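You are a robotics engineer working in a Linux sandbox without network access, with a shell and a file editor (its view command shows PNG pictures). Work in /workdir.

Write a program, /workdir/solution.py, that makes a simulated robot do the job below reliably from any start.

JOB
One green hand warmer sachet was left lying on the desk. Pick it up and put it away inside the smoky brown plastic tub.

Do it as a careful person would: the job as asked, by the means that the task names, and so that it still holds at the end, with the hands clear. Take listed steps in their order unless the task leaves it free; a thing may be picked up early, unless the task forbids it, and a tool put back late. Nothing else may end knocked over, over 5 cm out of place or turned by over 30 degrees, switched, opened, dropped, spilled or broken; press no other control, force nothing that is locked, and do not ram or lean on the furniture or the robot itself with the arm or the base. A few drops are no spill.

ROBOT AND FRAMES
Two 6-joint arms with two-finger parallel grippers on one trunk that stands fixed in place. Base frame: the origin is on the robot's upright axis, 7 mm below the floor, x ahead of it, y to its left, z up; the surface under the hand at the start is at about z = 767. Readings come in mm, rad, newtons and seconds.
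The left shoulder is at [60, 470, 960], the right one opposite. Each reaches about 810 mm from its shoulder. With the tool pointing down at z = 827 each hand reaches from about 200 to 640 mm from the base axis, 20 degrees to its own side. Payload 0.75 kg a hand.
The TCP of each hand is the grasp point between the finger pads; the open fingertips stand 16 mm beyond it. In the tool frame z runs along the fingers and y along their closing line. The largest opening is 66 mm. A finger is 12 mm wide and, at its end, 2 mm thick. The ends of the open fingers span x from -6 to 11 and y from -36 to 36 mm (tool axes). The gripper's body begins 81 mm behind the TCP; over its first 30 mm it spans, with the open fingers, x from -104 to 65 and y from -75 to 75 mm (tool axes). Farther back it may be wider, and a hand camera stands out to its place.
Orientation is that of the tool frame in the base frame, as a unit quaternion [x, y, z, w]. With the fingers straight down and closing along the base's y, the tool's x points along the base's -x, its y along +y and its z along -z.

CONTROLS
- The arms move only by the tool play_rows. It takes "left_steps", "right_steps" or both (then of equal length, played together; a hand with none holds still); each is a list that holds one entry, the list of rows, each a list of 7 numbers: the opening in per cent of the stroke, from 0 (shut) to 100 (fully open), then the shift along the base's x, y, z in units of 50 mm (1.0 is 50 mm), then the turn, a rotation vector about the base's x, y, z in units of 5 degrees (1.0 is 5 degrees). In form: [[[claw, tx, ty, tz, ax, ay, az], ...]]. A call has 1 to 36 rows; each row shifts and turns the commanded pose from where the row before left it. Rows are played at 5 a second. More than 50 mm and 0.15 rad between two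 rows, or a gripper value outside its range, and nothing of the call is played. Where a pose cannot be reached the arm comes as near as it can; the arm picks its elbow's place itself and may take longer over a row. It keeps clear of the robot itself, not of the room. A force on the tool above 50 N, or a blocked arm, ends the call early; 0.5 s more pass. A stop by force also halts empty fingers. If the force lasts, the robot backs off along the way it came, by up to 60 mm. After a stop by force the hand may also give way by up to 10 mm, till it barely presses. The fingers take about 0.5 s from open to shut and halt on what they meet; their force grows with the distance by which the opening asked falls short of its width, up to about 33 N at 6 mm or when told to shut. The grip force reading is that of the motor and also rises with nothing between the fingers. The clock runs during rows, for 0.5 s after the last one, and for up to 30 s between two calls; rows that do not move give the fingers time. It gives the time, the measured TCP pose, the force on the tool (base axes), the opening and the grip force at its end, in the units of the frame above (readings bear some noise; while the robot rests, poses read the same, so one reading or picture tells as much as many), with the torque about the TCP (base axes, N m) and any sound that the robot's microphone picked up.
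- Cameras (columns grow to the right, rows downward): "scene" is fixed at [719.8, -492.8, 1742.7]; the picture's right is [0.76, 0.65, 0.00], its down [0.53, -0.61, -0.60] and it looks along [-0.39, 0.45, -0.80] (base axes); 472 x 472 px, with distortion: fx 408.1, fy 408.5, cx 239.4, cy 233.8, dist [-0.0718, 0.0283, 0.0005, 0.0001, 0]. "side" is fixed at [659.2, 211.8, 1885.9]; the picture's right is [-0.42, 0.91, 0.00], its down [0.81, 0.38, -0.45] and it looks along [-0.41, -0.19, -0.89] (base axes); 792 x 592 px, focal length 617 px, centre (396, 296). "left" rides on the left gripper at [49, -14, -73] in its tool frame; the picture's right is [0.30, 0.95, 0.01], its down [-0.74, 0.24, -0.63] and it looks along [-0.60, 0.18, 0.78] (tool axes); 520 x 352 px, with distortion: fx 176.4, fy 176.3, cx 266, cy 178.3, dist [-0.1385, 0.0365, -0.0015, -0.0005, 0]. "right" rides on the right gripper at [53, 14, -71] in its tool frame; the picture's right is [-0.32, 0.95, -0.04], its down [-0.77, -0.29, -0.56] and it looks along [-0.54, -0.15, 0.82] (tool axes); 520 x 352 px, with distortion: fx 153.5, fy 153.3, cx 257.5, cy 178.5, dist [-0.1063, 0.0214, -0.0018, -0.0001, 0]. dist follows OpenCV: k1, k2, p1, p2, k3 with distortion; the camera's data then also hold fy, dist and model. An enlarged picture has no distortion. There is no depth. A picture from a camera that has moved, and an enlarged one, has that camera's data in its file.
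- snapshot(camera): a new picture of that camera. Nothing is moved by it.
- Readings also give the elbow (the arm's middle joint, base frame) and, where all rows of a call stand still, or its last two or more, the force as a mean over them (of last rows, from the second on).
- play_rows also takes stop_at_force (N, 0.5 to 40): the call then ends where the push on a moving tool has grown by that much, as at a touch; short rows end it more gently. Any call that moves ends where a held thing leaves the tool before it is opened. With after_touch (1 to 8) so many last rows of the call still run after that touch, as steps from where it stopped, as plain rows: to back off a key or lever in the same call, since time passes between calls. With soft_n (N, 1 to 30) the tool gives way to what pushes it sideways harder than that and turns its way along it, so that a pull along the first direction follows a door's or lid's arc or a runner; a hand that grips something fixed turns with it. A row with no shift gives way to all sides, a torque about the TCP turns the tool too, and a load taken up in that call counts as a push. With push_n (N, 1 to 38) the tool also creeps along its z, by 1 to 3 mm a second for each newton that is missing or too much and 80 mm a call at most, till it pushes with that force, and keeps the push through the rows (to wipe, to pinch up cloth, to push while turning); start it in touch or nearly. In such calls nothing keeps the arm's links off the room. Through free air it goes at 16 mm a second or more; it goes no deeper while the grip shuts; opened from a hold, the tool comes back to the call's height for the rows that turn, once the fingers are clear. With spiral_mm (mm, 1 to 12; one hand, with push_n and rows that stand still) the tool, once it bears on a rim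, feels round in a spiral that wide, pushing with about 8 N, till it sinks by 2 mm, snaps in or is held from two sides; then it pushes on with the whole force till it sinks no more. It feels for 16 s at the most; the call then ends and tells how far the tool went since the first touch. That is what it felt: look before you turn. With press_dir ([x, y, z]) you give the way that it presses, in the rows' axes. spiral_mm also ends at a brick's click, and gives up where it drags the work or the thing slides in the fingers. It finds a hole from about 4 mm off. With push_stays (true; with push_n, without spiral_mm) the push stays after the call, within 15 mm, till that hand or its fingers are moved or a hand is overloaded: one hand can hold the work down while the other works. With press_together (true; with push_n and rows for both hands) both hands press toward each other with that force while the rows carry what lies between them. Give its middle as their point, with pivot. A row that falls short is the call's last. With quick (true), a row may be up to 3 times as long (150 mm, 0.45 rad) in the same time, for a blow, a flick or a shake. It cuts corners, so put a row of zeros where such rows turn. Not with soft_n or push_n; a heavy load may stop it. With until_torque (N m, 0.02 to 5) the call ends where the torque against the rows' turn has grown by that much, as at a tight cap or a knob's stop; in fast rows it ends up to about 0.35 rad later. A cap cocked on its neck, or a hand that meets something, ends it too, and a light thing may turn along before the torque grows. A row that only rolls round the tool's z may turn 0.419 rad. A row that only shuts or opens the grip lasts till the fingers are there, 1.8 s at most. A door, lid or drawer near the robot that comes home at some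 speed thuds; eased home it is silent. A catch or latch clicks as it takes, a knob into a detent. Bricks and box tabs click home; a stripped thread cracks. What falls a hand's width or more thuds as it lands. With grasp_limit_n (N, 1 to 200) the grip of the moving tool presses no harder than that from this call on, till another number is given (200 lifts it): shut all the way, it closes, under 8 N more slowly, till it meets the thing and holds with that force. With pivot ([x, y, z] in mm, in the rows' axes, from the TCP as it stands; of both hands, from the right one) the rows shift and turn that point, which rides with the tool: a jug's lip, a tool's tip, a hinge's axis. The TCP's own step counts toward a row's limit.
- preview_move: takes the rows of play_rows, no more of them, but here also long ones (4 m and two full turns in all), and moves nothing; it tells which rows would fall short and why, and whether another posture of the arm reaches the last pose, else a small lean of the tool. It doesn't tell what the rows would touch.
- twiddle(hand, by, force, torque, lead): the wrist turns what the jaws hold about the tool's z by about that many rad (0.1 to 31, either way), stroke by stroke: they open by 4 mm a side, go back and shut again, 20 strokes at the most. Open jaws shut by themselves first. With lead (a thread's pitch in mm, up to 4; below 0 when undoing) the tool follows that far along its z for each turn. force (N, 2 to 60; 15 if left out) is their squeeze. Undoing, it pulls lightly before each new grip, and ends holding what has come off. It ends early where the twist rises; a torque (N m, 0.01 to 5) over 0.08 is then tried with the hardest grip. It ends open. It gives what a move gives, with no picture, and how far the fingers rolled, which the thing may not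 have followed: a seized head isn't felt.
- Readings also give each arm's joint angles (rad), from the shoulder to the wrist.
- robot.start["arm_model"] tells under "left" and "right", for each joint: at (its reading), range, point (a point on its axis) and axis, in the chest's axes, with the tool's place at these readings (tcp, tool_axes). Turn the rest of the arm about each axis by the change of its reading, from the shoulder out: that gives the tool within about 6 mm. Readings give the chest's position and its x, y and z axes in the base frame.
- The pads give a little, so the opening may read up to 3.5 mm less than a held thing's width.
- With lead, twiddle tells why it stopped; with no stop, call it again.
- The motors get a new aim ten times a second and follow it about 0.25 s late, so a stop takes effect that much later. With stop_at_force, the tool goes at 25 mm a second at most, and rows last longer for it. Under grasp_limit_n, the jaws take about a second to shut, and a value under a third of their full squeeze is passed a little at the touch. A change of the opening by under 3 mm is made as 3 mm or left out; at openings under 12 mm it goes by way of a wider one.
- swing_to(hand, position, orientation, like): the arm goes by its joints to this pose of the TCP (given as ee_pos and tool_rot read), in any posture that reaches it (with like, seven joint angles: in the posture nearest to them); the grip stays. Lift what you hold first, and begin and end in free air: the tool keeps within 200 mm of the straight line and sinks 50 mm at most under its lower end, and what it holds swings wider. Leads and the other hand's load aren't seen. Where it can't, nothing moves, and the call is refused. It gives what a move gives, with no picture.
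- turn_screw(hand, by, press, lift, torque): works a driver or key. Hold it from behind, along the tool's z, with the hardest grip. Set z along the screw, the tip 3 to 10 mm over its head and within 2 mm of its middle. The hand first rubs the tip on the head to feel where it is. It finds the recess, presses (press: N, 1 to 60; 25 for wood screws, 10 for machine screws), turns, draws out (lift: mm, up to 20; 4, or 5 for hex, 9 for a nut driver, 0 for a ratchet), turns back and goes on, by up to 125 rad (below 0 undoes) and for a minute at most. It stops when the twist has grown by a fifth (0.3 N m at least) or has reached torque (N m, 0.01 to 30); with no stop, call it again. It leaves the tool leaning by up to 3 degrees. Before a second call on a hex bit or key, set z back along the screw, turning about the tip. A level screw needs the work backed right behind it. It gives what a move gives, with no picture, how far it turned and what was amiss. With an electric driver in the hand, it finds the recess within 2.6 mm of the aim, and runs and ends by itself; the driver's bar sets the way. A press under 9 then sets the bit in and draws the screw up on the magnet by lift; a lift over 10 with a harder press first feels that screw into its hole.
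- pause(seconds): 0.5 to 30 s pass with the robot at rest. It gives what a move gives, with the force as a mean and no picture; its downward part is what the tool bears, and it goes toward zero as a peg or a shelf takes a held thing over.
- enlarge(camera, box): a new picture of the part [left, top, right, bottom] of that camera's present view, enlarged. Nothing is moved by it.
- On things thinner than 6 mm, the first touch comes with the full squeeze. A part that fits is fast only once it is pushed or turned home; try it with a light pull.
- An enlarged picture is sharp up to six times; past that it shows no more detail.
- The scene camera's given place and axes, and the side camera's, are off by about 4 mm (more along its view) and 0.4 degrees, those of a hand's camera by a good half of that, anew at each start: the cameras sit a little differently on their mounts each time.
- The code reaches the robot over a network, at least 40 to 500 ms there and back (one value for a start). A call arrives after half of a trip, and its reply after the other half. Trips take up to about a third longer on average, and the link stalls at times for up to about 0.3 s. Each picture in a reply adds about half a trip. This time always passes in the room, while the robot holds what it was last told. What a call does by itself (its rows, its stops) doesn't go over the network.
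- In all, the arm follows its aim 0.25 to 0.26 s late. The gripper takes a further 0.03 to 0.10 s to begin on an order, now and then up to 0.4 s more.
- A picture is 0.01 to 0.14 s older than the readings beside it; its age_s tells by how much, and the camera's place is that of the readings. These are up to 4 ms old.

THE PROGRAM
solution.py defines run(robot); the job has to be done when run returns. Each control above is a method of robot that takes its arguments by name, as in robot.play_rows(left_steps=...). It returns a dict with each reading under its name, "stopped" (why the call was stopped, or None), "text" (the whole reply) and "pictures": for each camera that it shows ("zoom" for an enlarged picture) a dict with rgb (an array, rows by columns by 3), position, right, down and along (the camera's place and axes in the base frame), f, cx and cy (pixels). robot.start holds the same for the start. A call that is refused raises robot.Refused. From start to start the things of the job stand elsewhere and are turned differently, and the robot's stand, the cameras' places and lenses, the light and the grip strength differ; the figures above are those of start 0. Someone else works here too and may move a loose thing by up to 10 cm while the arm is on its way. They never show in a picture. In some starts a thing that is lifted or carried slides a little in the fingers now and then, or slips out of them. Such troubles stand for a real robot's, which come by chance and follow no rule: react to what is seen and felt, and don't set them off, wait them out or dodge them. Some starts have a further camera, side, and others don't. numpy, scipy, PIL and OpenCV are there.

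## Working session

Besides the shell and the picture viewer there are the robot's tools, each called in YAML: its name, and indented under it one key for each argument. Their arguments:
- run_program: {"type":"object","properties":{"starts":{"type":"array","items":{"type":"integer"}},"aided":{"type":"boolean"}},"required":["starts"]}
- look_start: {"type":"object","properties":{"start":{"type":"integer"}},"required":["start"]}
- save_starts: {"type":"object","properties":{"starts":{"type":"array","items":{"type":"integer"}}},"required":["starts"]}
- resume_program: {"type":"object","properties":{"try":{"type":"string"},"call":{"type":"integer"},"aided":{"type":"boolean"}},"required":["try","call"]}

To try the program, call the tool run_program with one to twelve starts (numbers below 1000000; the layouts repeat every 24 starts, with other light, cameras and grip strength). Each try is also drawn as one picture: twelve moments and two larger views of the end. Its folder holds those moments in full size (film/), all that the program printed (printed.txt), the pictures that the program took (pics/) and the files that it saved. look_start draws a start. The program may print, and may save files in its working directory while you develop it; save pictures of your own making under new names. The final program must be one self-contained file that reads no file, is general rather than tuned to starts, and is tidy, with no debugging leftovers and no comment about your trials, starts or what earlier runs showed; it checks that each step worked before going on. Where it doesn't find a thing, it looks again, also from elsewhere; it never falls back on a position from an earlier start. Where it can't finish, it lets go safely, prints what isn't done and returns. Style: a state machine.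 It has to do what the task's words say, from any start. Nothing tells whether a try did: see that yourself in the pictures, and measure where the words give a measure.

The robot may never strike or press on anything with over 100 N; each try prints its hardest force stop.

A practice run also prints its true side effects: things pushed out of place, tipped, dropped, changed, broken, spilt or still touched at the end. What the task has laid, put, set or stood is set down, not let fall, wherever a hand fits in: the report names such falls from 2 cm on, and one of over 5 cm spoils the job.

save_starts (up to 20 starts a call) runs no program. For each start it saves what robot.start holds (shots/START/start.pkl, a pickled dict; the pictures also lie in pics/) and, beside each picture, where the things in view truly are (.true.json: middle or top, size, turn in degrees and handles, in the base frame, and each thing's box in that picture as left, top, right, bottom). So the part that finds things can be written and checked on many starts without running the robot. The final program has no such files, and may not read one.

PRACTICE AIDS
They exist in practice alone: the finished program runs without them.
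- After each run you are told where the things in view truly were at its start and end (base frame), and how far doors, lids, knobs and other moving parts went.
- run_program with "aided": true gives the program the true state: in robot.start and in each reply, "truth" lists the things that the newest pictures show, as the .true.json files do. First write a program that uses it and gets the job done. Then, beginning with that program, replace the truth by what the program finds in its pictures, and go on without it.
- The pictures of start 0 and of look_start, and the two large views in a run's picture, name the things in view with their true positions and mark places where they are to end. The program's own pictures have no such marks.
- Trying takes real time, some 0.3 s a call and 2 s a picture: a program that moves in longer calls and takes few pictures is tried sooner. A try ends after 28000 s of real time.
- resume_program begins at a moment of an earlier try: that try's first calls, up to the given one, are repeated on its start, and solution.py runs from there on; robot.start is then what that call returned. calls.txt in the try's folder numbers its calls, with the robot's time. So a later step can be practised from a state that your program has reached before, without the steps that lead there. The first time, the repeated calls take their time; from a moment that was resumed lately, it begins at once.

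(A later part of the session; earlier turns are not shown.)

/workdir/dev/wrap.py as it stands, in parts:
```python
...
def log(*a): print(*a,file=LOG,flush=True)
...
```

```bash
cd /workdir && cat src/e_job.py | head -420
```

```text
# ----------------------------------------------------------- state machine

State = Enum("State", "SURVEY LOOK_AROUND CHOOSE_ARM APPROACH ALIGN TOUCH PINCH LIFT "
                      "CARRY AIM ENTER LOWER RELEASE DRAW_OUT VERIFY BACK_OFF GIVE_UP DONE")
PATIENCE = {State.SURVEY: 14, State.LOOK_AROUND: 6, State.APPROACH: 16, State.TOUCH: 14,
            State.PINCH: 8, State.CARRY: 7, State.RELEASE: 10, State.VERIFY: 6}
LOOKOUTS = ((0, 220), (50, 380), (25, 290))     # bearing and distance from each shoulder
PRESS = {"push_n": 7, "press_dir": [0, 0, -1]}
HOLD_GAP = 8.0              # between the fingers, which the springy fold fills
HOLD_FORCE = 6              # N, for a fold too thin for that
TUB_FOUND = 0.25            # least score of a tub that is searched for
TUB_SEEN = 0.15             # and of one where it is expected, half hidden by the hand
ROUGH = (9, 9, 4, 0.06, 0.06, 0.12)     # doubt of the tub's pose from the hand: shift and turn
FINE = (3, 3, 2, 0.018, 0.018, 0.022)
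CAUTION = 0.003
HIGHEST_RELEASE = 100.0
CHANGE_OF_ARM = 80.0        # cost of a second arm's sweep over the desk
TRAVEL_HEIGHT = 210.0       # of the fingertips over the desk: the hanging sachet clears the rim


class Job:
    """What is known so far, and one method for each state that returns the next state."""

    def __init__(self, robot):
        self.robot = robot
        self.arms = [Arm(robot, side) for side in ("right", "left")]
        self.cameras = [name for name in ("scene", "side") if name in robot.start["pictures"]]
        self.visits = Counter()
        self.desk = DESK_GUESS
        self.sachet = self.expected = self.tub = self.grasp = self.place = None
        self.sightings = {}     # of the tub, by fixed camera
        self.missed_ends = []
        self.trouble = "it could not be taken hold of"

    def run(self):
        state = State.SURVEY
        while state is not State.DONE:
            self.visits[state] += 1
            if self.visits[state] > PATIENCE.get(state, 50):
                state = State.GIVE_UP
            try:
                state = getattr(self, state.name.lower())()
            except self.robot.Refused as refusal:
                self.trouble = f"the robot refused a call ({refusal})"
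                state = State.GIVE_UP if state is State.BACK_OFF else State.BACK_OFF

    # What the states share

    def fail(self, trouble, then=State.BACK_OFF):
        self.trouble = trouble
        return then

    def look(self, camera):
        return View(self.robot.snapshot(camera=camera)["pictures"][camera])

    def fixed_views(self):
        return {camera: self.look(camera) for camera in self.cameras}

    def find_sachet(self, *views, anywhere=False):
        return likeliest_sachet(views, self.desk + SACHET_THICKNESS, self.expected, anywhere)

    def find_tub(self, views):
        """Search the views, given by camera, for the tub; False if none shows it."""
        found = {camera: search_tub(view, self.desk) for camera, view in views.items()}
        best = max(found.values(), key=lambda sighting: sighting.score)
        self.sightings = {camera: tub for camera, (tub, score) in found.items()
                          if camera in self.cameras and score >= TUB_FOUND
                          and np.linalg.norm(tub.p - best.pose.p) < 40}
        if best.score >= TUB_FOUND:
            self.tub = best.pose
        return best.score >= TUB_FOUND

    def tub_moved(self, *hand_views):
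        seen = [(self.look(camera), tub) for camera, tub in self.sightings.items()]
        seen += [(view, self.tub) for view in hand_views]
        return bool(seen) and tub_has_moved(seen)

    def sight_tub(self, view, spread):
        """Fit the tub in the hand's view and true up the hand by it; False if it is not there."""
        tub, score = fit_tub(view, self.tub, self.arm.pose.p, spread, CAUTION)
        if score >= TUB_SEEN:
            self.tub = self.arm.true_up(tub, view)
        return score >= TUB_SEEN

    def left_behind(self, view):
        """Whether the green in a view could be the sachet still lying where it lay."""
        patch = self.find_sachet(view)
        return (patch is not None and patch.share > 0.5 and patch.span < np.hypot(*SACHET_SIZE) + 2
                and np.linalg.norm(patch.centre - self.sachet.centre) < 70)

    def holding(self):
        """Whether the sachet hangs in the fingers. Where sight leaves doubt, they shut to feel."""
        arm = self.arm
        if arm.opening > HOLD_GAP:
            return False
        view = arm.look()
        if green_at(view, arm.pose.p) and not self.left_behind(view):
            return True
        arm.grip(0, 6, grasp_limit_n=HOLD_FORCE)
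        return arm.width > 0.5 and arm.grip_force > 1

    def rise(self, height=TRAVEL_HEIGHT):
        """Go straight up, until the readings show the fingertips that high over the desk."""
        target = self.arm.pose.at_height(self.desk + height)
        return self.arm.pose.p[2] > target.p[2] - 14 or any(
            self.arm.move(target, pace=16) for _ in range(3))

    def bring(self, then, *waypoints, pace=10):
        """Move the held sachet; give the state that follows."""
        self.expected = (self.arm.pose.p + waypoints[-1].p) / 2
        if not self.arm.move(*waypoints, pace=pace):
            return self.fail("the way into the tub is blocked")
        return then if self.holding() else self.fail("the sachet slipped out of the fingers")

    # The states

    def survey(self):
        """Find the sachet and the tub, with the hands' cameras where the fixed ones do not."""
        views = self.fixed_views()
        self.sachet = self.find_sachet(*views.values(), anywhere=True)
        tub_found = self.find_tub(views)
        if not (self.sachet and tub_found):
            views = {arm.side: arm.look() for arm in self.arms}
            self.sachet = self.sachet or self.find_sachet(*views.values(), anywhere=True)
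            tub_found = tub_found or self.find_tub(views)
        if not (self.sachet and tub_found):
            return self.fail(f"the {'sachet' if tub_found else 'tub'} was not found",
                             State.LOOK_AROUND)
        self.expected = self.sachet.centre
        return State.CHOOSE_ARM

    def look_around(self):
        """Take the hands elsewhere, which uncovers the desk and gives their cameras new views."""
        lookout = LOOKOUTS[(self.visits[State.LOOK_AROUND] - 1) % len(LOOKOUTS)]
        for arm in self.arms:
            arm.stand_by(*lookout)
        return State.SURVEY

    def choose_arm(self):
        """Give the job to the arm that does it best, and draw the other one back."""
        put_away, best = lies_in(self.tub, self.sachet), NO_PLAN
        for arm in self.arms:
            place, cost = plan_place(arm, self.tub)
            if self.visits[State.APPROACH] and arm is not self.arm:
                cost += CHANGE_OF_ARM
            if place and not put_away:
                cost += plan_grasp(arm, self.sachet, self.tub, place, self.missed_ends).cost
            if cost < best.cost:
                best = Plan((arm, place), cost)
        if best is NO_PLAN:
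            return self.fail("neither arm can get at both sachet and tub", State.LOOK_AROUND)
        self.arm, self.place = best.choice
        for arm in self.arms:
            if arm is not self.arm:
                arm.stand_by()
        return State.VERIFY if put_away else State.APPROACH

    def approach(self):
        """Bring the hand's camera over the sachet.

        If that lies well beyond the tub, the way leads over the tub, where nothing else stands.
        """
        arm = self.arm
        self.grasp = plan_grasp(arm, self.sachet, self.tub, self.place, self.missed_ends).choice
        if self.grasp is None:
            return self.fail("the sachet lies out of reach")
        near, arm.opening = viewpoint(self.grasp.pose), PINCH_OPENING
        way = [near.at_height(self.desk + TRAVEL_HEIGHT), near]
        hand, tub, sachet = (np.linalg.norm(level(point - arm.shoulder))
                             for point in (arm.pose.p, self.tub.p, self.sachet.centre))
        if hand < tub < sachet - 130:
            way.insert(0, self.place.at_height(self.desk + TRAVEL_HEIGHT))
        if not arm.move(*way, tolerance=20):
            return self.fail("the way to the sachet is blocked")
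        return State.ALIGN

    def align(self):
        """Bring the fingertips to just over the sachet, looking again after each move."""
        arm = self.arm
        for _ in range(3):
            patch, planned = self.find_sachet(arm.look()), self.grasp
            if patch is None or self.tub_moved():
                return self.fail("the sachet or the tub did not stay in place")
            self.sachet = patch.matched_to(self.sachet)
            self.expected = self.sachet.centre
            self.grasp = grasp_on(arm, self.sachet, planned.pose.R, planned.end)
            shift = np.linalg.norm(level(self.grasp.pose.p - planned.pose.p))
            if shift + abs(self.grasp.shortfall - planned.shortfall) > 24:
                return State.CHOOSE_ARM if self.rise(TUB_HEIGHT + 50) else State.BACK_OFF
            target = self.grasp.pose.shifted(20 * UP)
            error = arm.pose.p - target.p
            if abs(error @ self.grasp.end) < 5 and np.linalg.norm(error) < 14:
                break
            if not arm.move(target.shifted(28 * UP), target, pace=10):
                return self.fail("the way to the sachet is blocked")
        return State.TOUCH

    def touch(self):
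        """Sink until the fingertips bear, and see that both stand on the sachet.

        Print along its edge makes the green too small, so each repeat asks for less.
        """
        arm = self.arm
        for attempt in range(6):
            height = arm.pose.p[2]
            arm.grip(PINCH_OPENING, 5, **PRESS)
            if arm.pose.p[2] < self.desk - 30:
                return self.fail("nothing was felt under the sachet")
            if attempt and height - arm.pose.p[2] < 1.2:
                break
        if arm.pose.p[2] > self.desk + 30:
            return self.fail("the hand bears on something beside the sachet")
        self.desk = arm.pose.p[2] - SACHET_THICKNESS
        patch = self.find_sachet(arm.look())
        tips = arm.pose.to_base(np.outer([-0.5, 0.5], [0, PINCH_OPENING, 0]))
        repeats = self.visits[State.TOUCH] - self.visits[State.PINCH] - 1
        if patch and (patch.depths(tips).min() > 2 - 6 * repeats
                      or np.linalg.norm(patch.centre - arm.pose.p) < 15):
            return State.PINCH
        self.rise(70)
        return State.ALIGN

    def pinch(self):
        """Gather a fold firmly, then hold it lightly: a hard grip squeezes it out.

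        The fingers keep a gap at first. If the fold does not stay in that, they shut softly.
        """
        arm = self.arm
        arm.grip(12, 2, grasp_limit_n=200, **PRESS)
        if self.visits[State.PINCH] <= 2:
            arm.grip(HOLD_GAP, 3, **PRESS)
            return State.LIFT
        for _ in range(3):
            width = arm.width
            arm.grip(0, 3, grasp_limit_n=HOLD_FORCE, **PRESS)
            if arm.width < 5 or width - arm.width < 0.5:
                break
        return State.LIFT

    def lift(self):
        """Lift until the sachet clears the rim, and make sure that it has come along."""
        if self.rise() and self.holding():
            return State.CARRY
        self.missed_ends.append(self.grasp.end)
        return self.fail("the sachet did not stay in the fingers")

    def carry(self):
        """See where the tub stands now and take the sachet over it."""
        arm = self.arm
        if self.visits[State.CARRY] > 1 or self.tub_moved():
            self.find_tub({arm.side: arm.look(), **self.fixed_views()})
            self.place = plan_place(arm, self.tub).choice
        if self.place is None:
            return self.fail("the tub stands out of reach")
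        self.tub = self.tub.at_height(self.desk)
        return self.bring(State.AIM, self.place.at_height(self.desk + TRAVEL_HEIGHT), pace=18)

    def aim(self):
        """Measure the tub from the hand, and bring the fingertips down to the rim."""
        view = self.arm.look()
        if not self.sight_tub(view, ROUGH):
            return self.fail("the tub was not seen under the hand")
        self.place = plan_place(self.arm, self.tub, self.place, 8).choice
        if self.place is None or self.tub_moved(view):
            return self.fail("the tub did not stay in place")
        rim = self.place.at_height(max(self.desk + TUB_HEIGHT + 10, self.place.p[2]))
        return self.bring(State.ENTER, rim.shifted(55 * UP), rim, pace=12)

    def enter(self):
        """Measure the tub again from close by, and go half way down."""
        view = self.arm.look()
        self.sight_tub(view, FINE)
        self.place = plan_place(self.arm, self.tub, self.place, 3).choice or self.place
        if self.tub_moved(view):
            return self.fail("the tub did not stay in place")
        if self.place.p[2] > self.desk + HIGHEST_RELEASE:
            return self.fail("the tub's floor is out of reach")
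        half = (self.arm.pose.p[2] - self.place.p[2]) / 2 * UP
        return self.bring(State.LOWER, self.place.shifted(1.6 * half), self.place.shifted(half))

    def lower(self):
        """Sink until the sachet rests on the tub's floor, without bearing down on the tub."""
        if self.tub_moved():
            return self.fail("the tub did not stay in place")
        self.arm.move(self.place, pace=8, tolerance=6, tries=2)
        if np.linalg.norm(self.arm.pose.p - self.place.p) > 20:
            return self.fail("the hand did not get down into the tub")
        return State.RELEASE

    def release(self):
        """Open by degrees, so that the sachet unfolds where it rests."""
        for opening in (12, 22, 34, 46, RELEASE_OPENING):
            self.arm.grip(opening, 1, grasp_limit_n=200)
        self.expected = self.tub.p
        return State.DRAW_OUT

    def draw_out(self):
        """Leave the tub, unless the sachet still follows a finger: then squeeze it off.

        The fingers move as a test, low down and then higher up. A sachet that merely stands on
        edge between them follows too, so the low test is left out once it has failed often.
        """
        arm = self.arm
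        low = self.place.at_height(max(self.place.p[2], self.desk + SET_DOWN_HEIGHT + 14))
        tests = [(0, RELEASE_OPENING / 2), (55, RELEASE_OPENING)]
        if self.visits[State.DRAW_OUT] > 5:
            tests = [(55, RELEASE_OPENING / 2)]
        for lift, opening in tests:
            arm.move(low.shifted(lift * UP), pace=12, tolerance=8, tries=2)
            before = arm.look()
            arm.grip(opening, 1)
            if green_shift(before, arm.look()) > 0.2:
                arm.move(low, pace=8)
                arm.grip(0, 5)
                return self.fail("the sachet is caught on a finger", State.RELEASE)
        return State.VERIFY if self.rise() else self.fail("the hand did not get out of the tub")

    def verify(self):
        """Look into the tub from above, then take the hand away."""
        arm = self.arm
        arm.move(self.place.at_height(self.desk + TRAVEL_HEIGHT + 20))
        view = arm.look()
        patch = self.find_sachet(view)
        tub, score = fit_tub(view, self.tub, arm.pose.p, ROUGH, CAUTION)
        arm.stand_by()
        if not (score >= TUB_SEEN and patch and lies_in(tub, patch)):
            return self.fail("the sachet was not seen in the tub", State.SURVEY)
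        print("Done: the sachet lies in the tub.")
        return State.DONE

    def back_off(self):
        """Get clear of everything; go on with the sachet in the hand, or look for it anew."""
        arm = self.arm
        if not self.holding():
            arm.grip(RELEASE_OPENING, 2, grasp_limit_n=200)
        if not self.rise():
            return self.fail("the hand is stuck", State.GIVE_UP)
        arm.skew = Rot.identity()
        if self.holding():
            return State.CARRY
        arm.stand_by()
        return State.SURVEY

    def give_up(self):
        """Say what is not done, lay a lifted sachet back where it was and take the hand away."""
        print(f"Not done: the sachet is not known to be in the tub; {self.trouble}.")
        arm = self.arm
        try:
            if arm.pose.p[2] > self.desk + HIGHEST_RELEASE and self.holding() and self.rise():
                back = self.grasp.pose.at_height(self.desk + SET_DOWN_HEIGHT)
                while tub_clearance(self.tub, back.to_base(arm.body(RELEASE_OPENING))) < 15:
                    back = back.shifted(5 * unit(level(back.p - self.tub.p)))
                arm.move(back.at_height(self.desk + TRAVEL_HEIGHT), back, pace=14)
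            arm.grip(RELEASE_OPENING, 4, grasp_limit_n=200)
            if self.rise():
                arm.stand_by()
        except self.robot.Refused as refusal:
            print(f"The hand could not be taken away: {refusal}")
        return State.DONE


def run(robot):
    Job(robot).run()
```

```bash
cd /workdir && cat src/e_job.py | tail -n +421
```

```text
(no output)
```

```bash
cd /workdir && cat src/b_vision.py; cat dev/build.sh; ls dev; ls runs | tail -30
```

```text
# ------------------------------------------------------------------ vision

SLIDES = grid(range(-98, 99, 7), range(-98, 99, 7), [0], [0], [0], [0])
Sighting = namedtuple("Sighting", "pose score")


class View:
    """A picture with its camera model and maps of colour ratios."""

    def __init__(self, picture):
        self.eye = np.array(picture["position"], float)
        self.axes = np.array([picture["right"], picture["down"], picture["along"]], float)
        self.focal = np.array([picture["f"], picture.get("fy", picture["f"])], float)
        self.centre = np.array([picture["cx"], picture["cy"]], float)
        self.dist = np.array(picture.get("dist", np.zeros(5)), float)
        smooth = cv2.GaussianBlur(np.asarray(picture["rgb"], np.float32), (0, 0), 0.9)
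        red, green, blue = np.moveaxis(np.log(smooth + 6), 2, 0)
        self.size = np.array(green.shape[::-1])
        bright = green >= np.median(green)
        self.light, self.green, self.brown = (
            m - np.median(m[bright]) for m in (green, green - red, red - blue))

    def turn(self, turn, pivot):
        self.eye, self.axes = pivot + turn.apply(self.eye - pivot), turn.apply(self.axes)

    def pixels(self, points):
        """Pixels of points (..., 3); NaN where a point is out of sight."""
        local = (points - self.eye) @ self.axes.T
        depth = np.maximum(local[..., 2], 1e-3)
        x, y = local[..., 0] / depth, local[..., 1] / depth
        k1, k2, p1, p2, k3 = self.dist
        r2 = x * x + y * y
        gain = 1 + r2 * (k1 + r2 * (k2 + r2 * k3))
        uv = np.stack([x * gain + 2 * p1 * x * y + p2 * (r2 + 2 * x * x),
                       y * gain + 2 * p2 * x * y + p1 * (r2 + 2 * y * y)], -1)
        uv = uv * self.focal + self.centre
        uv[(r2 > 8) | ((uv < 0) | (uv > self.size - 1)).any(-1)] = np.nan
        return uv

    def on_plane(self, pixels, height):
        """Where the rays through the pixels meet a level plane."""
        matrix = np.array([[self.focal[0], 0, self.centre[0]],
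                           [0, self.focal[1], self.centre[1]], [0, 0, 1]])
        flat = cv2.undistortPointsIter(np.asarray(pixels, float).reshape(-1, 1, 2), matrix,
                                       self.dist, None, None, (cv2.TERM_CRITERIA_COUNT, 30, 0))
        rays = np.c_[flat[:, 0], np.ones(len(flat))] @ self.axes
        return self.eye + rays * ((height - self.eye[2]) / np.minimum(rays[:, 2:], -0.05))

    def sample(self, image, points):
        """Values of a map at points (n, m, 3); NaN where out of sight."""
        uv = np.nan_to_num(self.pixels(points), nan=-9).astype(np.float32)
        return cv2.remap(image, uv, None, cv2.INTER_LINEAR, borderValue=(np.nan,) * 4)


class Patch:
    """A green region of a view, laid onto a level plane."""

    def __init__(self, view, points, height):
        self.view, self.outline = view, hull(points[:, :2])
        m = cv2.moments(self.outline)
        area = max(m["m00"], 1e-6)
        self.centre = np.array([m["m10"] / area, m["m01"] / area, height])
        self.share = area / np.prod(SACHET_SIZE)
        self.span = 2 * cv2.minEnclosingCircle(self.outline)[1]

    def extent(self, direction):
        """How far the patch reaches from its centre along a direction."""
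        return ((self.outline - self.centre[:2]) @ direction[:2]).max()

    def depths(self, points):
        """How far inside each side of the outline the points lie."""
        sides = np.roll(self.outline, -1, 0) - self.outline
        normals = np.c_[sides[:, 1], -sides[:, 0]] / np.linalg.norm(sides, axis=1, keepdims=True)
        return (self.outline * normals).sum(1) - np.asarray(points)[..., :2] @ normals.T

    def edge(self, direction, inset=0.0):
        """How far a ray from the centre runs before it comes within inset of the outline."""
        gaps = self.depths(self.centre)
        rates = gaps - self.depths(self.centre + direction)
        return ((gaps - inset)[rates > 0] / rates[rates > 0]).min()

    def matched_to(self, whole):
        """This close view of the sachet, corrected by the whole of it as it was seen before.

        What the picture's edge cuts off is filled in; else the size tells the plane's height.
        """
        body, centre = grid(range(-80, 81, 4), range(-80, 81, 4), [0]), self.centre
        body = body[whole.depths(whole.centre + body).min(1) > 0]
        for _ in range(12):
            seen = ~np.isnan(self.view.pixels(centre + body)[:, 0])
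            centre = self.centre - body[seen].sum(0) / max(seen.sum(), 1)
        if seen.mean() < 0.93 and self.share < 0.93 * whole.share:
            return Patch(whole.view, whole.outline + (centre - whole.centre)[:2], centre[2])
        eye, drop = self.view.eye, self.view.eye[2] - centre[2]
        scale = np.clip(np.sqrt(whole.share / self.share), 1 - 15 / drop, 1 + 12 / drop)
        return Patch(self.view, eye[:2] + scale * (self.outline - eye[:2]), eye[2] - scale * drop)


def green_mask(view):
    mask = (view.green > 0.10) & (view.green + view.brown > -0.02) & (view.light > -1.1)
    mask = cv2.morphologyEx(mask.astype(np.uint8), cv2.MORPH_OPEN, np.ones((3, 3)))
    return cv2.morphologyEx(mask, cv2.MORPH_CLOSE, np.ones((5, 5)))


def green_patches(view, height):
    """The green regions of a view; pieces that fit into one sachet are joined."""
    mask = green_mask(view)
    contours, _ = cv2.findContours(mask, cv2.RETR_EXTERNAL, cv2.CHAIN_APPROX_NONE)
    patches = []
    for contour in sorted(contours, key=cv2.contourArea, reverse=True)[:12]:
        inside = (cv2.fillPoly(np.zeros_like(mask), [contour], 1) & mask) > 0
        if cv2.contourArea(contour) < 25:
            continue
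        pale = np.percentile(view.green[inside], 75) < 0.14
        yellowish = np.median((view.green + view.brown)[inside]) > 0.5
        if pale or yellowish:
            continue
        piece = Patch(view, view.on_plane(contour[:, 0], height), height)
        for i, patch in enumerate(patches):
            joined = Patch(view, np.vstack([patch.outline, piece.outline]), height)
            if joined.span < 1.15 * np.hypot(*SACHET_SIZE) and joined.share < 1.25:
                patches[i] = joined
                break
        else:
            patches.append(piece)
    return patches


def likeliest_sachet(views, height, expected, anywhere):
    """The patch most like the sachet. Near the expected place a crumpled one will do."""
    def rating(patch):
        fit = min(patch.share, 1 / patch.share)
        if expected is not None and np.linalg.norm(level(patch.centre - expected)) < 170:
            return fit + 0.4
        return fit if anywhere else 0

    patches = [patch for view in views for patch in green_patches(view, height)
               if patch.span < 200 and 150 < patch.centre[0] < 900 and abs(patch.centre[1]) < 1100]
    return max((patch for patch in patches if rating(patch) > 0.5), key=rating, default=None)


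def green_shift(before, after):
    """The share of the green that differs between two views, where no dark finger hides it."""
    lit = (np.minimum(before.light, after.light) > -0.8).astype(np.uint8)
    a, b = ((view.green > 0.2) & cv2.erode(lit, np.ones((5, 5))) for view in (before, after))
    return cv2.erode(a ^ b, np.ones((3, 3))).sum() / ((a | b).sum() + 200)


def green_at(view, point):
    """Whether the view shows something green right at a point."""
    around = point + grid(*[range(-8, 9, 2)] * 3)
    return np.mean(view.sample(view.green, around[None]) > 0.14) > 0.02


def bare_share(patch, spot):
    """How much of the ground round a spot looks like the desk beside the patch."""
    view = patch.view
    ring = about_z(np.linspace(0, 2 * np.pi, 24, endpoint=False)).apply([1, 0, 0])
    beside = view.sample(view.brown, (patch.centre + 80 * ring)[None])
    around = spot + np.multiply.outer([20, 40, 60], ring)
    if np.isnan(beside).all():
        return 0.0
    like_desk = abs(view.sample(view.brown, around) - np.nanmedian(beside)) < 0.05
    return np.mean(like_desk | (view.sample(view.green, around) > 0.10))


def spaced_along(corners, height, count):
    """Evenly spaced points on a level counter-clockwise loop, and their outward normals."""
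    corners = np.vstack([corners, corners[:1]])
    arc = np.r_[0, np.cumsum(np.linalg.norm(np.diff(corners, axis=0), axis=1))]
    at = np.linspace(0, arc[-1], count, endpoint=False)
    points = np.c_[np.interp(at, arc, corners[:, 0]), np.interp(at, arc, corners[:, 1]),
                   np.full(count, height)]
    normals = np.cross(np.roll(points, -1, 0) - np.roll(points, 1, 0), UP)
    return points, normals / np.linalg.norm(normals, axis=1, keepdims=True)


def wall_edges(tub, eye):
    """Where the tub's walls end as seen from eye, with normals away from them (tub frame).

    These are the tub's outline and the border of its paler floor.
    """
    eye, rim_height, foot = tub.to_local(eye), TUB_HEIGHT - 2, rounded_outline(*TUB_FOOT)
    foot_at_rim = eye[:2] + (foot - eye[:2]) * (1 - rim_height / eye[2])
    outline, outward = spaced_along(hull(np.vstack([rounded_outline(*TUB_RIM), foot_at_rim])),
                                    rim_height, 90)
    on_handle = rounded_distance(*outline.T[:2], *TUB_HANDLES) < 0
    outline[on_handle, 0] = np.sign(outline[on_handle, 0]) * TUB_HANDLES[0]
    floor, to_wall = spaced_along(foot, 2, 50)
    inside = ((floor - eye) * to_wall).sum(1) > 0
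    return np.vstack([outline, floor[inside]]), np.vstack([outward, -1.5 * to_wall[inside]])


def tub_scores(view, tub, changes, pivot, gap):
    """For each change of pose, how much of the walls' edges is browner and darker on the wall.

    A change is a shift and a rotation vector about the pivot.
    """
    points, normals = wall_edges(tub, view.eye)
    turns = Rot.from_rotvec(changes[:, 3:]).as_matrix().transpose(0, 2, 1)
    origins = pivot + changes[:, None, :3]
    maps = np.dstack([view.brown, view.light, view.green])
    sides = [tub.to_base(points + side * normals) - pivot for side in (-gap, gap)]
    wall, beside = (view.sample(maps, side @ turns + origins) for side in sides)
    browner = np.clip((wall[..., 0] - beside[..., 0]) / 0.10, -0.5, 1)
    darker = np.clip((beside[..., 1] - wall[..., 1]) / 0.20, 0, 1)
    usable = ((beside[..., 1] > -0.9) & (wall[..., 1] > -1.2)
              & (np.maximum(wall[..., 2], beside[..., 2]) < 0.18))
    return np.where(usable, browner * (0.4 + 0.6 * darker), 0).mean(1)


def fit_tub(view, tub, pivot, spread, caution=0.0):
    """Refine the tub's pose by a narrowing random search."""
    rng = np.random.default_rng(0)
    mean, cov = np.zeros(6), 1.5 * np.eye(6)
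    for gap in np.geomspace(10, 3, 12):
        trials = rng.multivariate_normal(mean, cov, 1200)
        scores = tub_scores(view, tub, trials * spread, pivot, gap)
        best = np.argsort(caution * (trials ** 2).sum(1) - scores)[:60]
        mean, cov = trials[best].mean(0), 1.5 * np.cov(trials[best].T) + 1e-3 * np.eye(6)
    shift, turn = np.split(mean * spread, 2)
    return Sighting(tub.turned(Rot.from_rotvec(turn), pivot).shifted(shift), scores[best].mean())


def search_tub(view, desk):
    """The upright tub that best explains a view."""
    xs, ys = np.arange(150, 950, 6), np.arange(-900, 900, 6)
    cells = grid(xs, ys, [desk + 0.7 * TUB_HEIGHT]).reshape(len(xs), len(ys), 3)
    not_pink = view.green + view.brown > 0
    brown = np.nan_to_num(view.sample(np.clip(view.brown, 0, 0.4) * not_pink, cells))
    blobs = cv2.GaussianBlur(brown, (0, 0), 7) - 0.7 * cv2.GaussianBlur(brown, (0, 0), 25)
    found, slides = [], SLIDES[::2]
    for _ in range(3):
        spot = cells.reshape(-1, 3)[blobs.argmax()]
        blobs[np.linalg.norm(cells - spot, axis=2) < 130] = -1
        for yaw in np.radians(np.arange(0, 180, 9)):
            tub = Pose(level(spot) + desk * UP, about_z(yaw))
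            scores = tub_scores(view, tub, slides, tub.p, 8)
            found.append(Sighting(tub.shifted(slides[scores.argmax(), :3]), scores.max()))
    found.sort(key=lambda sighting: -sighting.score)
    return max((fit_tub(view, tub, tub.p, [6, 6, 0, 0, 0, 0.06]) for tub, _ in found[:3]),
               key=lambda sighting: sighting.score)


def tub_has_moved(views_and_tubs):
    """Whether the views fit the tub better somewhere else than where each saw it before."""
    scores = np.mean([tub_scores(view, tub, SLIDES, tub.p, 6) for view, tub in views_and_tubs], 0)
    stayed = np.linalg.norm(SLIDES, axis=1) < 12
    return scores[~stayed].max() > scores[stayed].max() + 0.03


def lies_in(tub, patch):
    """Whether the patch lies on the tub's floor or leans on the inside of a wall."""
    ray = patch.view.eye - patch.centre
    x, y, _ = tub.to_local(patch.centre + np.outer([0, 20, 40], ray / ray[2])).T
    return rounded_distance(x, y, *TUB_FOOT).min() < 8

#!/bin/bash
# usage: build.sh final | build.sh NOSIDE EXTRA
cd /workdir
if [ "$1" = final ]; then cat src/[a-e]_*.py > solution.py; else (cat src/[a-e]_*.py; echo "NOSIDE=$1;EXTRA=$2"; cat dev/wrap.py $3) > solution.py; fi
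python -m py_compile solution.py && wc -l solution.py
behind.py
behind.txt
build.sh
caltub.py
col.py
consist.py
data.py
distr.py
ed.py
ends.png
evalv.py
exp1.py
exp10.py
exp11.py
exp12.py
exp13.py
exp14.py
exp15.py
exp16.py
exp17.py
exp18.py
exp2.py
exp2b.py
exp3.py
exp4.py
exp5.py
exp6.py
exp7.py
exp8.py
exp9.py
fa.py
final_057.py
final_061.py
final_063.py
gs.py
held.py
held2.py
held3.py
holds.py
lamps.png
lampway.py
lefts.png
lg
lib0.py
lift.png
m.png
m1.png
m2.png
m3.png
m4.png
mc.py
mont.py
moves.py
mr.py
ortho.py
pairs.py
plan0.py
plan1.py
plan2.py
planall.py
res.py
s433.png
s470.png
s487.png
s511.png
showfit.py
shrink.py
slips.png
spy.py
sq
src_old
src_v2
tails.py
tunefoot.py
v1.py
v2.py
v3.py
v4.py
v5.py
wrap.py
x_fault.py
x_snag.py
x_tilt.py
061_start483
061_start484
061_start485
061_start486
061_start487
061_start488
061_start489
061_start490
061_start491
062_start492
062_start493
062_start494
062_start495
062_start496
062_start497
062_start498
062_start499
062_start500
062_start501
062_start502
062_start503
063_start487
063_start511
063_start513
063_start524
063_start537
063_start548
063_start561
063_start585
064_start511
```

```bash
cd /workdir && cat dev/holds.py; cat dev/wrap.py; python dev/holds.py 2>&1 | tail -70
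```

```text
import re,glob,sys,numpy as np
pat=re.compile(r'^\s+(\d+) ([rl]) ([\d.]+) \[(.*?)\] -> \[(.*?)\] F \[(.*?)\] w (\S+) (\S+) (.*?)S (\[.*?\]|None)')
for f in sorted(sum((glob.glob(g+'/log.txt') for g in sys.argv[1:]),[])):
    st=None;R=[]
    for l in open(f):
        if re.match(r'^[A-Z_]+$',l.strip()): st=l.strip()
        m=pat.match(l)
        if m: R.append((st,float(m[3]),np.array(eval('['+m[5]+']')),float(m[7]),float(m[8]),'left the' in m[9],np.array(eval(m[10]) or [0,0,0])))
    P=[r for r in R if r[0]=='PINCH'];H=[r for r in R if r[0] in('LIFT','CARRY','AIM','ENTER','LOWER')];E=[r for r in R if r[0]=='RELEASE']
    if not(P and H): continue
    print(f.split('/')[1].replace('start',''),' '.join('%.1f%s'%(r[3],'!'*r[5]) for r in P),'| %ds w %.1f>%.1f f %.0f hang %d>%d'%(H[-1][1]-P[-1][1],H[0][3],H[-1][3],np.median([r[4] for r in H]),np.linalg.norm(H[1][2]-H[1][6]),np.linalg.norm(H[-3][2]-H[-3][6])))


# ======== development wrapper (logging only; not part of the final program)
import pickle,time
LOG=open('log.txt','w')
np.set_printoptions(precision=1,suppress=True,linewidth=200)
def log(*a): print(*a,file=LOG,flush=True)
class Spy:
    def __init__(s,r):
        s.r=r;s.start=dict(r.start);s.Refused=r.Refused;s.T={};s.n=0;s.note(r.start)
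        if NOSIDE: s.start['pictures']={k:v for k,v in r.start['pictures'].items() if k!='side'}
    def note(s,r):
        for t in r.get('truth') or []: s.T[t['name']]=t
    def __getattr__(s,n):
        def f(**k):
            r=getattr(s.r,n)(**k);s.note(r);s.n+=1
            for a in('right','left'):
              if n=='play_rows' and a+'_steps' in k:
                log('   ',s.n,a[0],r['time_s'],np.array(k[a+'_steps'][0])[:,1:4].sum(0)*50,'->',r[a+'_ee_pos'],'F',r[a+'_force']+[r[a+'_joint angles'][3]],'w',r[a+'_width'],r[a+'_gripper_force'],('HELD!' if 'held thing' in (r['stopped'] or '') else (r['stopped'] or '')[:90]),*(['S',s.T.get('hand warmer sachet',{}).get('centre'),'T',s.T.get('smoky brown tub',{}).get('centre')] if s.T else []))
            return r
        return f
REC=[];PATH=[]
def _wrap(name):
    f=getattr(Job,name)
    def g(self):
        log(name.upper());PATH.append(name[:3] if name!='look_around' else 'LOOK');t=self.trouble;self.trouble=None
        try: r=f(self)
        finally:
            if self.trouble: log('  FAIL',self.trouble);PATH.append('!')
            else: self.trouble=t
        if name in('carry','aim','enter') and self.place is not None: log('  place',self.tub.to_local(self.place.p),np.degrees(self.arm.coordinates(self.place)[3:]),'desk %.0f tubz %.0f'%(self.desk,self.tub.p[2]))
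        if name=='choose_arm': PATH.append(self.arm.side[0].upper())
        if name=='lower': log('  AT',self.tub.to_local(self.arm.pose.p),'over desk %.0f'%(self.arm.pose.p[2]-self.desk));PATH.append('%.0f'%(self.arm.pose.p[2]-self.desk))
        if name in('approach','align') and self.grasp: log('  grasp',self.grasp.pose.p,np.degrees(self.arm.coordinates(self.grasp.pose)[3:]),self.grasp.end,'err',self.arm.pose.p-self.grasp.pose.p)
        if EXTRA and name in('lower',): self.arm.look()
        c=self.robot.T.get('hand warmer sachet',{}).get('corners')
        if c and name in('enter','lower'): log('  tail',self.arm.pose.p[2]-np.array(c)[:,2],'lowest',np.array(c)[:,2].min()-self.desk)
        return r
    if name!='give_up': setattr(Job,name,g)
for _s in State:
    if _s is not State.DONE: _wrap(_s.name.lower())
_fs,_st,_ft,_mv=Job.find_sachet,Job.sight_tub,search_tub,tub_has_moved
_gs=green_shift
def green_shift(a,b):
    r=_gs(a,b);log('  shift %.2f'%r);PATH.append('%.2f'%r);return r
def fs(self,*v,**k):
    p=_fs(self,*v,**k)
    log('  sachet',self.robot.n,*([p.centre,'share %.2f'%p.share,'tips',p.depths(self.arm.pose.to_base([[0,-30,0],[0,30,0]])).min(1)] if p else [None]));return p
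def st(self,view,*a,**k):
    t0=self.tub;s0=self.arm.pose.R;REC.append((self.robot.n,tuple(self.arm.pose),tuple(t0),view.eye,view.axes,a))
    sc=_st(self,view,*a,**k)
    log('  SIGHT',self.robot.n,sc,'%.2f'%tub_scores(view,self.tub,np.zeros((1,6)),self.tub.p,3)[0],self.tub.p-t0.p,'yaw',np.degrees((self.tub.R*t0.R.inv()).as_rotvec())[2].round(1),'skew',np.degrees((self.arm.pose.R*s0.inv()).as_rotvec()),'abs',self.tub.p);return sc
def search_tub(v,d):
    r=_ft(v,d);log('  tub',r.pose.p,'%.0f'%np.degrees(heading(r.pose.R.apply([1,0,0]))),'%.2f'%r.score);return r
def tub_has_moved(x):
    r=_mv(x);st=np.linalg.norm(SLIDES,axis=1)<12;S=[tub_scores(v,t,SLIDES,t.p,6) for v,t in x]
    log('  moved',r,*['%.2f/%.2f%s'%(s[st].max(),s[~st].max(),SLIDES[s.argmax(),:2].astype(int)) for s in S]);return r
Job.find_sachet,Job.sight_tub=fs,st
def run(robot):
    try: Job(Spy(robot)).run()
    finally: pickle.dump(REC,open('rec.pkl','wb'));log('PATH',*PATH);print(*PATH)
```

```bash
cd /workdir && cat runs/064_start511/log.txt | cut -c1-220 | head -50; cat runs/064_start511/printed.txt | cut -c1-300
```

```text
SURVEY
  sachet 1 [517.7 -51.4 761. ] share 0.85 tips [-464.9 -413.9]
  tub [354.9  47.2 757. ] 135 0.44
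CHOOSE_ARM
APPROACH
    2 r 80.9 [ 250.1  401.1 -304.7] -> [530.7, -70.7, 868.6] F [4.5, 1.8, 5.7, 0.916] w 60.2 0.0  S [512.0, -45.0, 763.0] T [351.0, 49.0, 820.0]
  grasp [535.2 -50.7 761. ] [92.4 30.   1.3 -0. ] [ 1.  0. -0.] err [ -4.9 -13.9  92.6]
ALIGN
  sachet 3 [515.6 -48.9 761. ] share 0.92 tips [ 9.3 17.2]
  moved False 0.24/0.21[0 0]
    5 r 84.6 [  1.7  12.8 -67.1] -> [532.5, -57.6, 800.7] F [4.6, 1.7, 5.2, 0.89] w 60.2 0.0  S [512.0, -45.0, 763.0] T [351.0, 49.0, 820.0]
  sachet 6 [515.5 -54.6 761. ] share 0.79 tips [ 9.7 30.9]
  moved False 0.36/0.24[0 0]
  grasp [530.8 -50.7 758.1] [92.4 30.   1.3 -0. ] [ 1.  0. -0.] err [ 1.5 -1.  27.6]
TOUCH
    8 r 87.5 [0. 0. 0.] -> [532.2, -58.1, 785.0] F [3.3, 1.9, 5.1, 0.895] w 60.2 0.2  S [512.0, -45.0, 763.0] T [351.0, 49.0, 820.0]
    9 r 89.4 [0. 0. 0.] -> [533.0, -55.4, 777.8] F [-6.8, -5.4, 11.0, 0.895] w 59.8 0.1  S [516.0, -43.0, 763.0] T [351.0, 49.0, 820.0]
    10 r 91.3 [0. 0. 0.] -> [534.8, -56.1, 776.2] F [-6.5, -5.9, 11.5, 0.895] w 59.8 0.0  S [519.0, -43.0, 763.0] T [351.0, 49.0, 820.0]
    11 r 93.3 [0. 0. 0.] -> [534.2, -53.9, 777.4] F [-19.2, -12.9, 13.3, 0.885] w 59.2 0.1  S [518.0, -40.0, 763.0] T [351.0, 49.0, 820.0]
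  sachet 12 [520.2 -51.9 762.4] share 0.69 tips [ 8.4 27.6]
PINCH
    13 r 96.2 [0. 0. 0.] -> [536.8, -54.1, 776.9] F [-9.3, -6.2, 11.3, 0.88] w 10.6 1.3  S [525.0, -41.0, 767.0] T [351.0, 49.0, 820.0]
    14 r 97.7 [0. 0. 0.] -> [536.6, -53.8, 776.9] F [-14.6, -9.8, 11.8, 0.88] w 7.7 2.6  S [525.0, -41.0, 768.0] T [351.0, 49.0, 820.0]
LIFT
    15 r 101.4 [ -1.1  -1.  206. ] -> [530.0, -55.5, 937.8] F [19.9, 13.8, -1.5, 0.787] w 6.7 0.4  S [530.0, -56.0, 894.0] T [351.0, 49.0, 820.0]
    16 r 103.1 [ 5.5  0.7 45.1] -> [537.7, -54.4, 979.4] F [8.4, 7.0, -5.0, 0.703] w 6.7 0.5  S [539.0, -54.0, 936.0] T [351.0, 49.0, 820.0]
  sachet 17 None
CARRY
  moved False 0.29/0.23[0 0]
    19 r 109.5 [-190.7   92.7    4.1] -> [348.1, 36.4, 1002.8] F [-6.3, -12.4, -9.3, 0.611] w 6.7 0.0  S [359.0, 41.0, 768.0] T [351.0, 49.0, 820.0]
    20 r 110.8 [ -1.1   1.9 -19.3] -> [345.7, 39.4, 972.9] F [16.7, 30.0, 4.6, 0.77] w 6.7 0.2  S [359.0, 41.0, 768.0] T [351.0, 49.0, 820.0]
    22 r 113.6 [0. 0. 0.] -> [345.5, 39.1, 973.4] F [4.7, 10.0, -3.6, 0.771] w 0.0 2.2  S [359.0, 41.0, 768.0] T [351.0, 49.0, 820.0]
  FAIL the sachet slipped out of the fingers
  place [ 0.   6.  31.6] [220.3   3.5  -2.    0. ] desk 758 tubz 758
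BACK_OFF
    24 r 116.2 [0. 0. 0.] -> [345.5, 39.1, 973.4] F [5.9, 10.4, -3.1, 0.771] w 0.0 1.9  S [359.0, 41.0, 768.0] T [351.0, 49.0, 820.0]
    25 r 117.9 [0. 0. 0.] -> [345.3, 38.9, 974.0] F [8.2, 14.9, -1.4, 0.784] w 59.8 0.0  S [359.0, 41.0, 768.0] T [351.0, 49.0, 820.0]
    26 r 125.9 [ -59.1 -479.9  164.7] -> [290.6, -436.6, 1160.1] F [2.5, 1.9, -7.5, 1.63] w 59.8 0.0  S [359.0, 41.0, 768.0] T [351.0, 49.0, 820.0]
    27 r 127.4 [ -3.7 -28.9   7.3] -> [287.7, -467.2, 1166.9] F [2.0, 1.9, -8.0, 1.611] w 59.8 0.1  S [359.0, 41.0, 768.0] T [351.0, 49.0, 820.0]
SURVEY
  sachet 28 [374.7  44.6 762.4] share 0.54 tips [-454.3 -403.4]
  tub [355.5  46.8 758.4] 135 0.43
CHOOSE_ARM
VERIFY
    29 r 137.8 [  59.6  504.6 -163.7] -> [342.3, 31.2, 1002.9] F [-13.5, -23.5, -6.9, 0.716] w 59.8 0.0  S [359.0, 41.0, 768.0] T [351.0, 49.0, 820.0]
  sachet 30 [367.   39.6 762.4] share 0.98 tips [17.9 23.2]
    31 r 147.0 [ -58.  -486.5  140.2] -> [287.1, -448.8, 1142.7] F [2.2, 1.4, -6.1, 1.709] w 59.8 0.1  S [359.0, 41.0, 768.0] T [351.0, 49.0, 820.0]
    32 r 148.3 [ -1.8 -14.6   2.9] -> [286.2, -463.7, 1145.6] F [2.4, 1.0, -8.4, 1.698] w 59.8 0.0  S [359.0, 41.0, 768.0] T [351.0, 49.0, 820.0]
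Done: the sachet lies in the tub.
sur cho R app ali tou pin lif car ! bac sur cho R ver
```

```bash
cd /workdir && cat > dev/holds2.py <<'E'
import re,glob,sys,numpy as np
pat=re.compile(r'^\s+(\d+) ([rl]) ([\d.]+) \[(.*?)\] -> \[(.*?)\] F \[(.*?)\] w (\S+) (\S+) (.*?)S (\[.*?\]|None)')
for f in sorted(glob.glob('runs/0[4-9]*/log.txt')):
    st=None;ep=None
    def flush(res):
        global ep
        if ep and ep['L'] and 5.5<ep['P'][-1][0]<9.5 and len(ep['P'])<=2 and (ep['C'] or res!='lost'):
            print(f.split('/')[1].replace('start',''),'P',*['%.1f/%.1f'%x[:2] for x in ep['P']],'L %.1f/%.1f h%d'%ep['L'][-1],'C',*['%.1f'%x[1] for x in ep['C'][:4]],res)
        ep=None
    for l in open(f):
        if re.match(r'^[A-Z_]+$',l.strip()):
            st=l.strip()
            if st=='PINCH': ep={'P':[],'L':[],'C':[]}
            if st=='RELEASE': flush('')
        if 'slipped' in l or 'did not stay in the f' in l: flush('lost')
        m=pat.match(l)
        if m and ep:
            x=(float(m[7]),float(m[8]),np.linalg.norm(np.array(eval('['+m[5]+']'))-np.array(eval(m[10]) or [0,0,0])))
            if st=='PINCH': ep['P'].append(x)
            elif st=='LIFT': ep['L'].append(x)
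            elif st in('CARRY','AIM','ENTER','LOWER'): ep['C'].append(x)
E
python dev/holds2.py
```

```text
048_408 P 10.5/1.0 7.5/0.2 L 8.4/0.0 h220 C 0.1 0.0 0.3 0.0 
048_409 P 12.4/0.2 7.6/0.5 L 7.6/0.8 h27 C 0.7 1.0 0.2 1.0 
048_410 P 12.2/1.3 7.8/0.0 L 7.3/0.3 h25 C 0.1 0.1 0.1 0.2 
048_411 P 11.2/1.8 6.7/0.7 L 6.4/0.8 h19 C 0.1 0.0 0.1 0.2 
048_412 P 12.6/1.0 8.4/2.3 L 7.8/0.2 h34 C 0.6 0.4 0.0 0.8 
048_414 P 10.8/0.1 8.3/0.1 L 8.3/0.6 h27 C 0.0 0.2 0.1 0.3 
048_415 P 11.2/4.1 8.1/5.4 L 6.8/1.1 h14 C 0.9 1.8 1.8 1.5 
048_416 P 9.2/4.0 8.0/6.1 L 8.6/2.6 h37 C 1.5 1.4 1.8 1.5 
048_417 P 12.5/1.9 8.4/2.2 L 8.4/1.2 h24 C 1.7 2.0 1.6 1.7 
048_418 P 11.6/4.8 7.8/3.5 L 8.0/4.6 h27 C 4.4 4.4 4.3 4.5 
048_419 P 12.0/0.1 7.0/0.1 L 7.4/0.7 h26 C 0.8 1.3 0.6 1.0 
051_420 P 12.5/0.7 8.6/1.4 L 7.8/0.3 h26 C 0.3 0.2 1.4 0.5 
051_421 P 12.3/1.5 7.3/2.0 L 7.0/1.4 h20 C 1.4 0.8 0.3 0.8 
051_422 P 11.8/0.8 8.0/2.7 L 7.2/0.0 h215 C 0.0 0.1 lost
051_423 P 11.6/0.1 8.0/0.9 L 7.8/0.1 h34 C 0.1 0.2 0.3 0.5 
051_424 P 11.2/0.7 8.5/1.1 L 7.6/0.1 h26 C 0.2 0.1 0.2 0.8 
051_425 P 11.6/2.2 8.1/2.8 L 7.3/1.0 h31 C 0.6 0.6 0.1 0.3 
051_427 P 9.2/0.5 6.7/0.0 L 7.6/0.5 h23 C 0.3 0.2 0.1 0.4 
051_428 P 12.6/0.5 8.4/0.8 L 8.0/0.4 h29 C 0.2 1.0 0.7 0.8 
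051_429 P 12.2/0.1 7.8/0.1 L 7.8/0.0 h207 C 0.0 0.0 0.1 lost
051_429 P 12.2/0.2 8.1/0.1 L 7.2/0.4 h17 C 0.1 0.1 0.8 0.4 
051_430 P 10.5/1.3 7.0/1.0 L 7.0/1.2 h22 C 1.2 1.2 1.2 1.5 
059_433 P 10.2/4.2 7.9/3.4 L 7.3/1.2 h31 C 0.8 1.0 1.0 0.6 
059_451 P 11.8/1.5 7.4/6.3 L 8.7/0.1 h214 C 0.0 0.1 21.1 lost
059_451 P 11.5/0.0 7.1/2.5 L 8.7/0.0 h214 C 0.0 0.1 21.5 lost
060_457 P 11.0/2.2 5.9/2.6 L 5.5/2.0 h30 C 2.1 2.2 1.1 1.8 
060_458 P 11.1/2.6 7.0/0.0 L 7.8/0.3 h23 C 0.2 0.1 0.5 0.3 
060_460 P 10.2/0.5 8.2/3.1 L 7.4/0.1 h32 C 0.0 0.5 0.7 0.8 
060_466 P 12.0/0.1 8.4/1.0 L 8.0/0.0 h26 C 0.4 0.7 0.3 0.0 
060_470 P 10.5/0.1 8.6/0.8 L 0.4/0.1 h231 C 0.0 0.0 0.0 0.0 
060_471 P 11.2/0.0 7.7/2.6 L 7.0/0.1 h28 C 0.5 1.1 0.7 0.0 
060_474 P 13.3/3.6 8.4/2.3 L 7.6/0.4 h26 C 1.2 0.1 1.0 0.7 
060_477 P 10.7/0.0 7.4/0.3 L 7.4/0.1 h26 C 0.3 0.6 0.3 0.7 
060_479 P 12.4/2.1 8.0/2.0 L 8.0/2.4 h17 C 2.5 2.0 1.5 1.9 
063_487 P 11.5/2.8 8.8/6.0 L 7.9/3.2 h26 C 3.0 3.7 3.4 3.7 
063_511 P 11.5/4.1 9.3/6.8 L 8.3/1.2 h30 C 0.0 0.0 0.1 lost
063_513 P 11.0/5.8 9.1/6.2 L 8.7/4.3 h17 C 3.4 3.5 4.1 3.7 
063_537 P 10.0/5.1 6.9/6.1 L 8.3/4.5 h21 C 3.8 3.8 4.2 3.7 
063_548 P 13.0/4.3 7.7/1.0 L 7.9/0.8 h36 C 1.5 2.1 2.7 3.4 
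063_585 P 11.2/4.2 9.3/3.2 L 9.0/3.4 h16 C 3.5 3.1 2.9 3.1 
064_511 P 10.6/1.3 7.7/2.6 L 6.7/0.5 h43 C 0.0 0.2 2.2 lost
```

```bash
cd /workdir && dev/build.sh 0 0
```

```text
1080 solution.py
```

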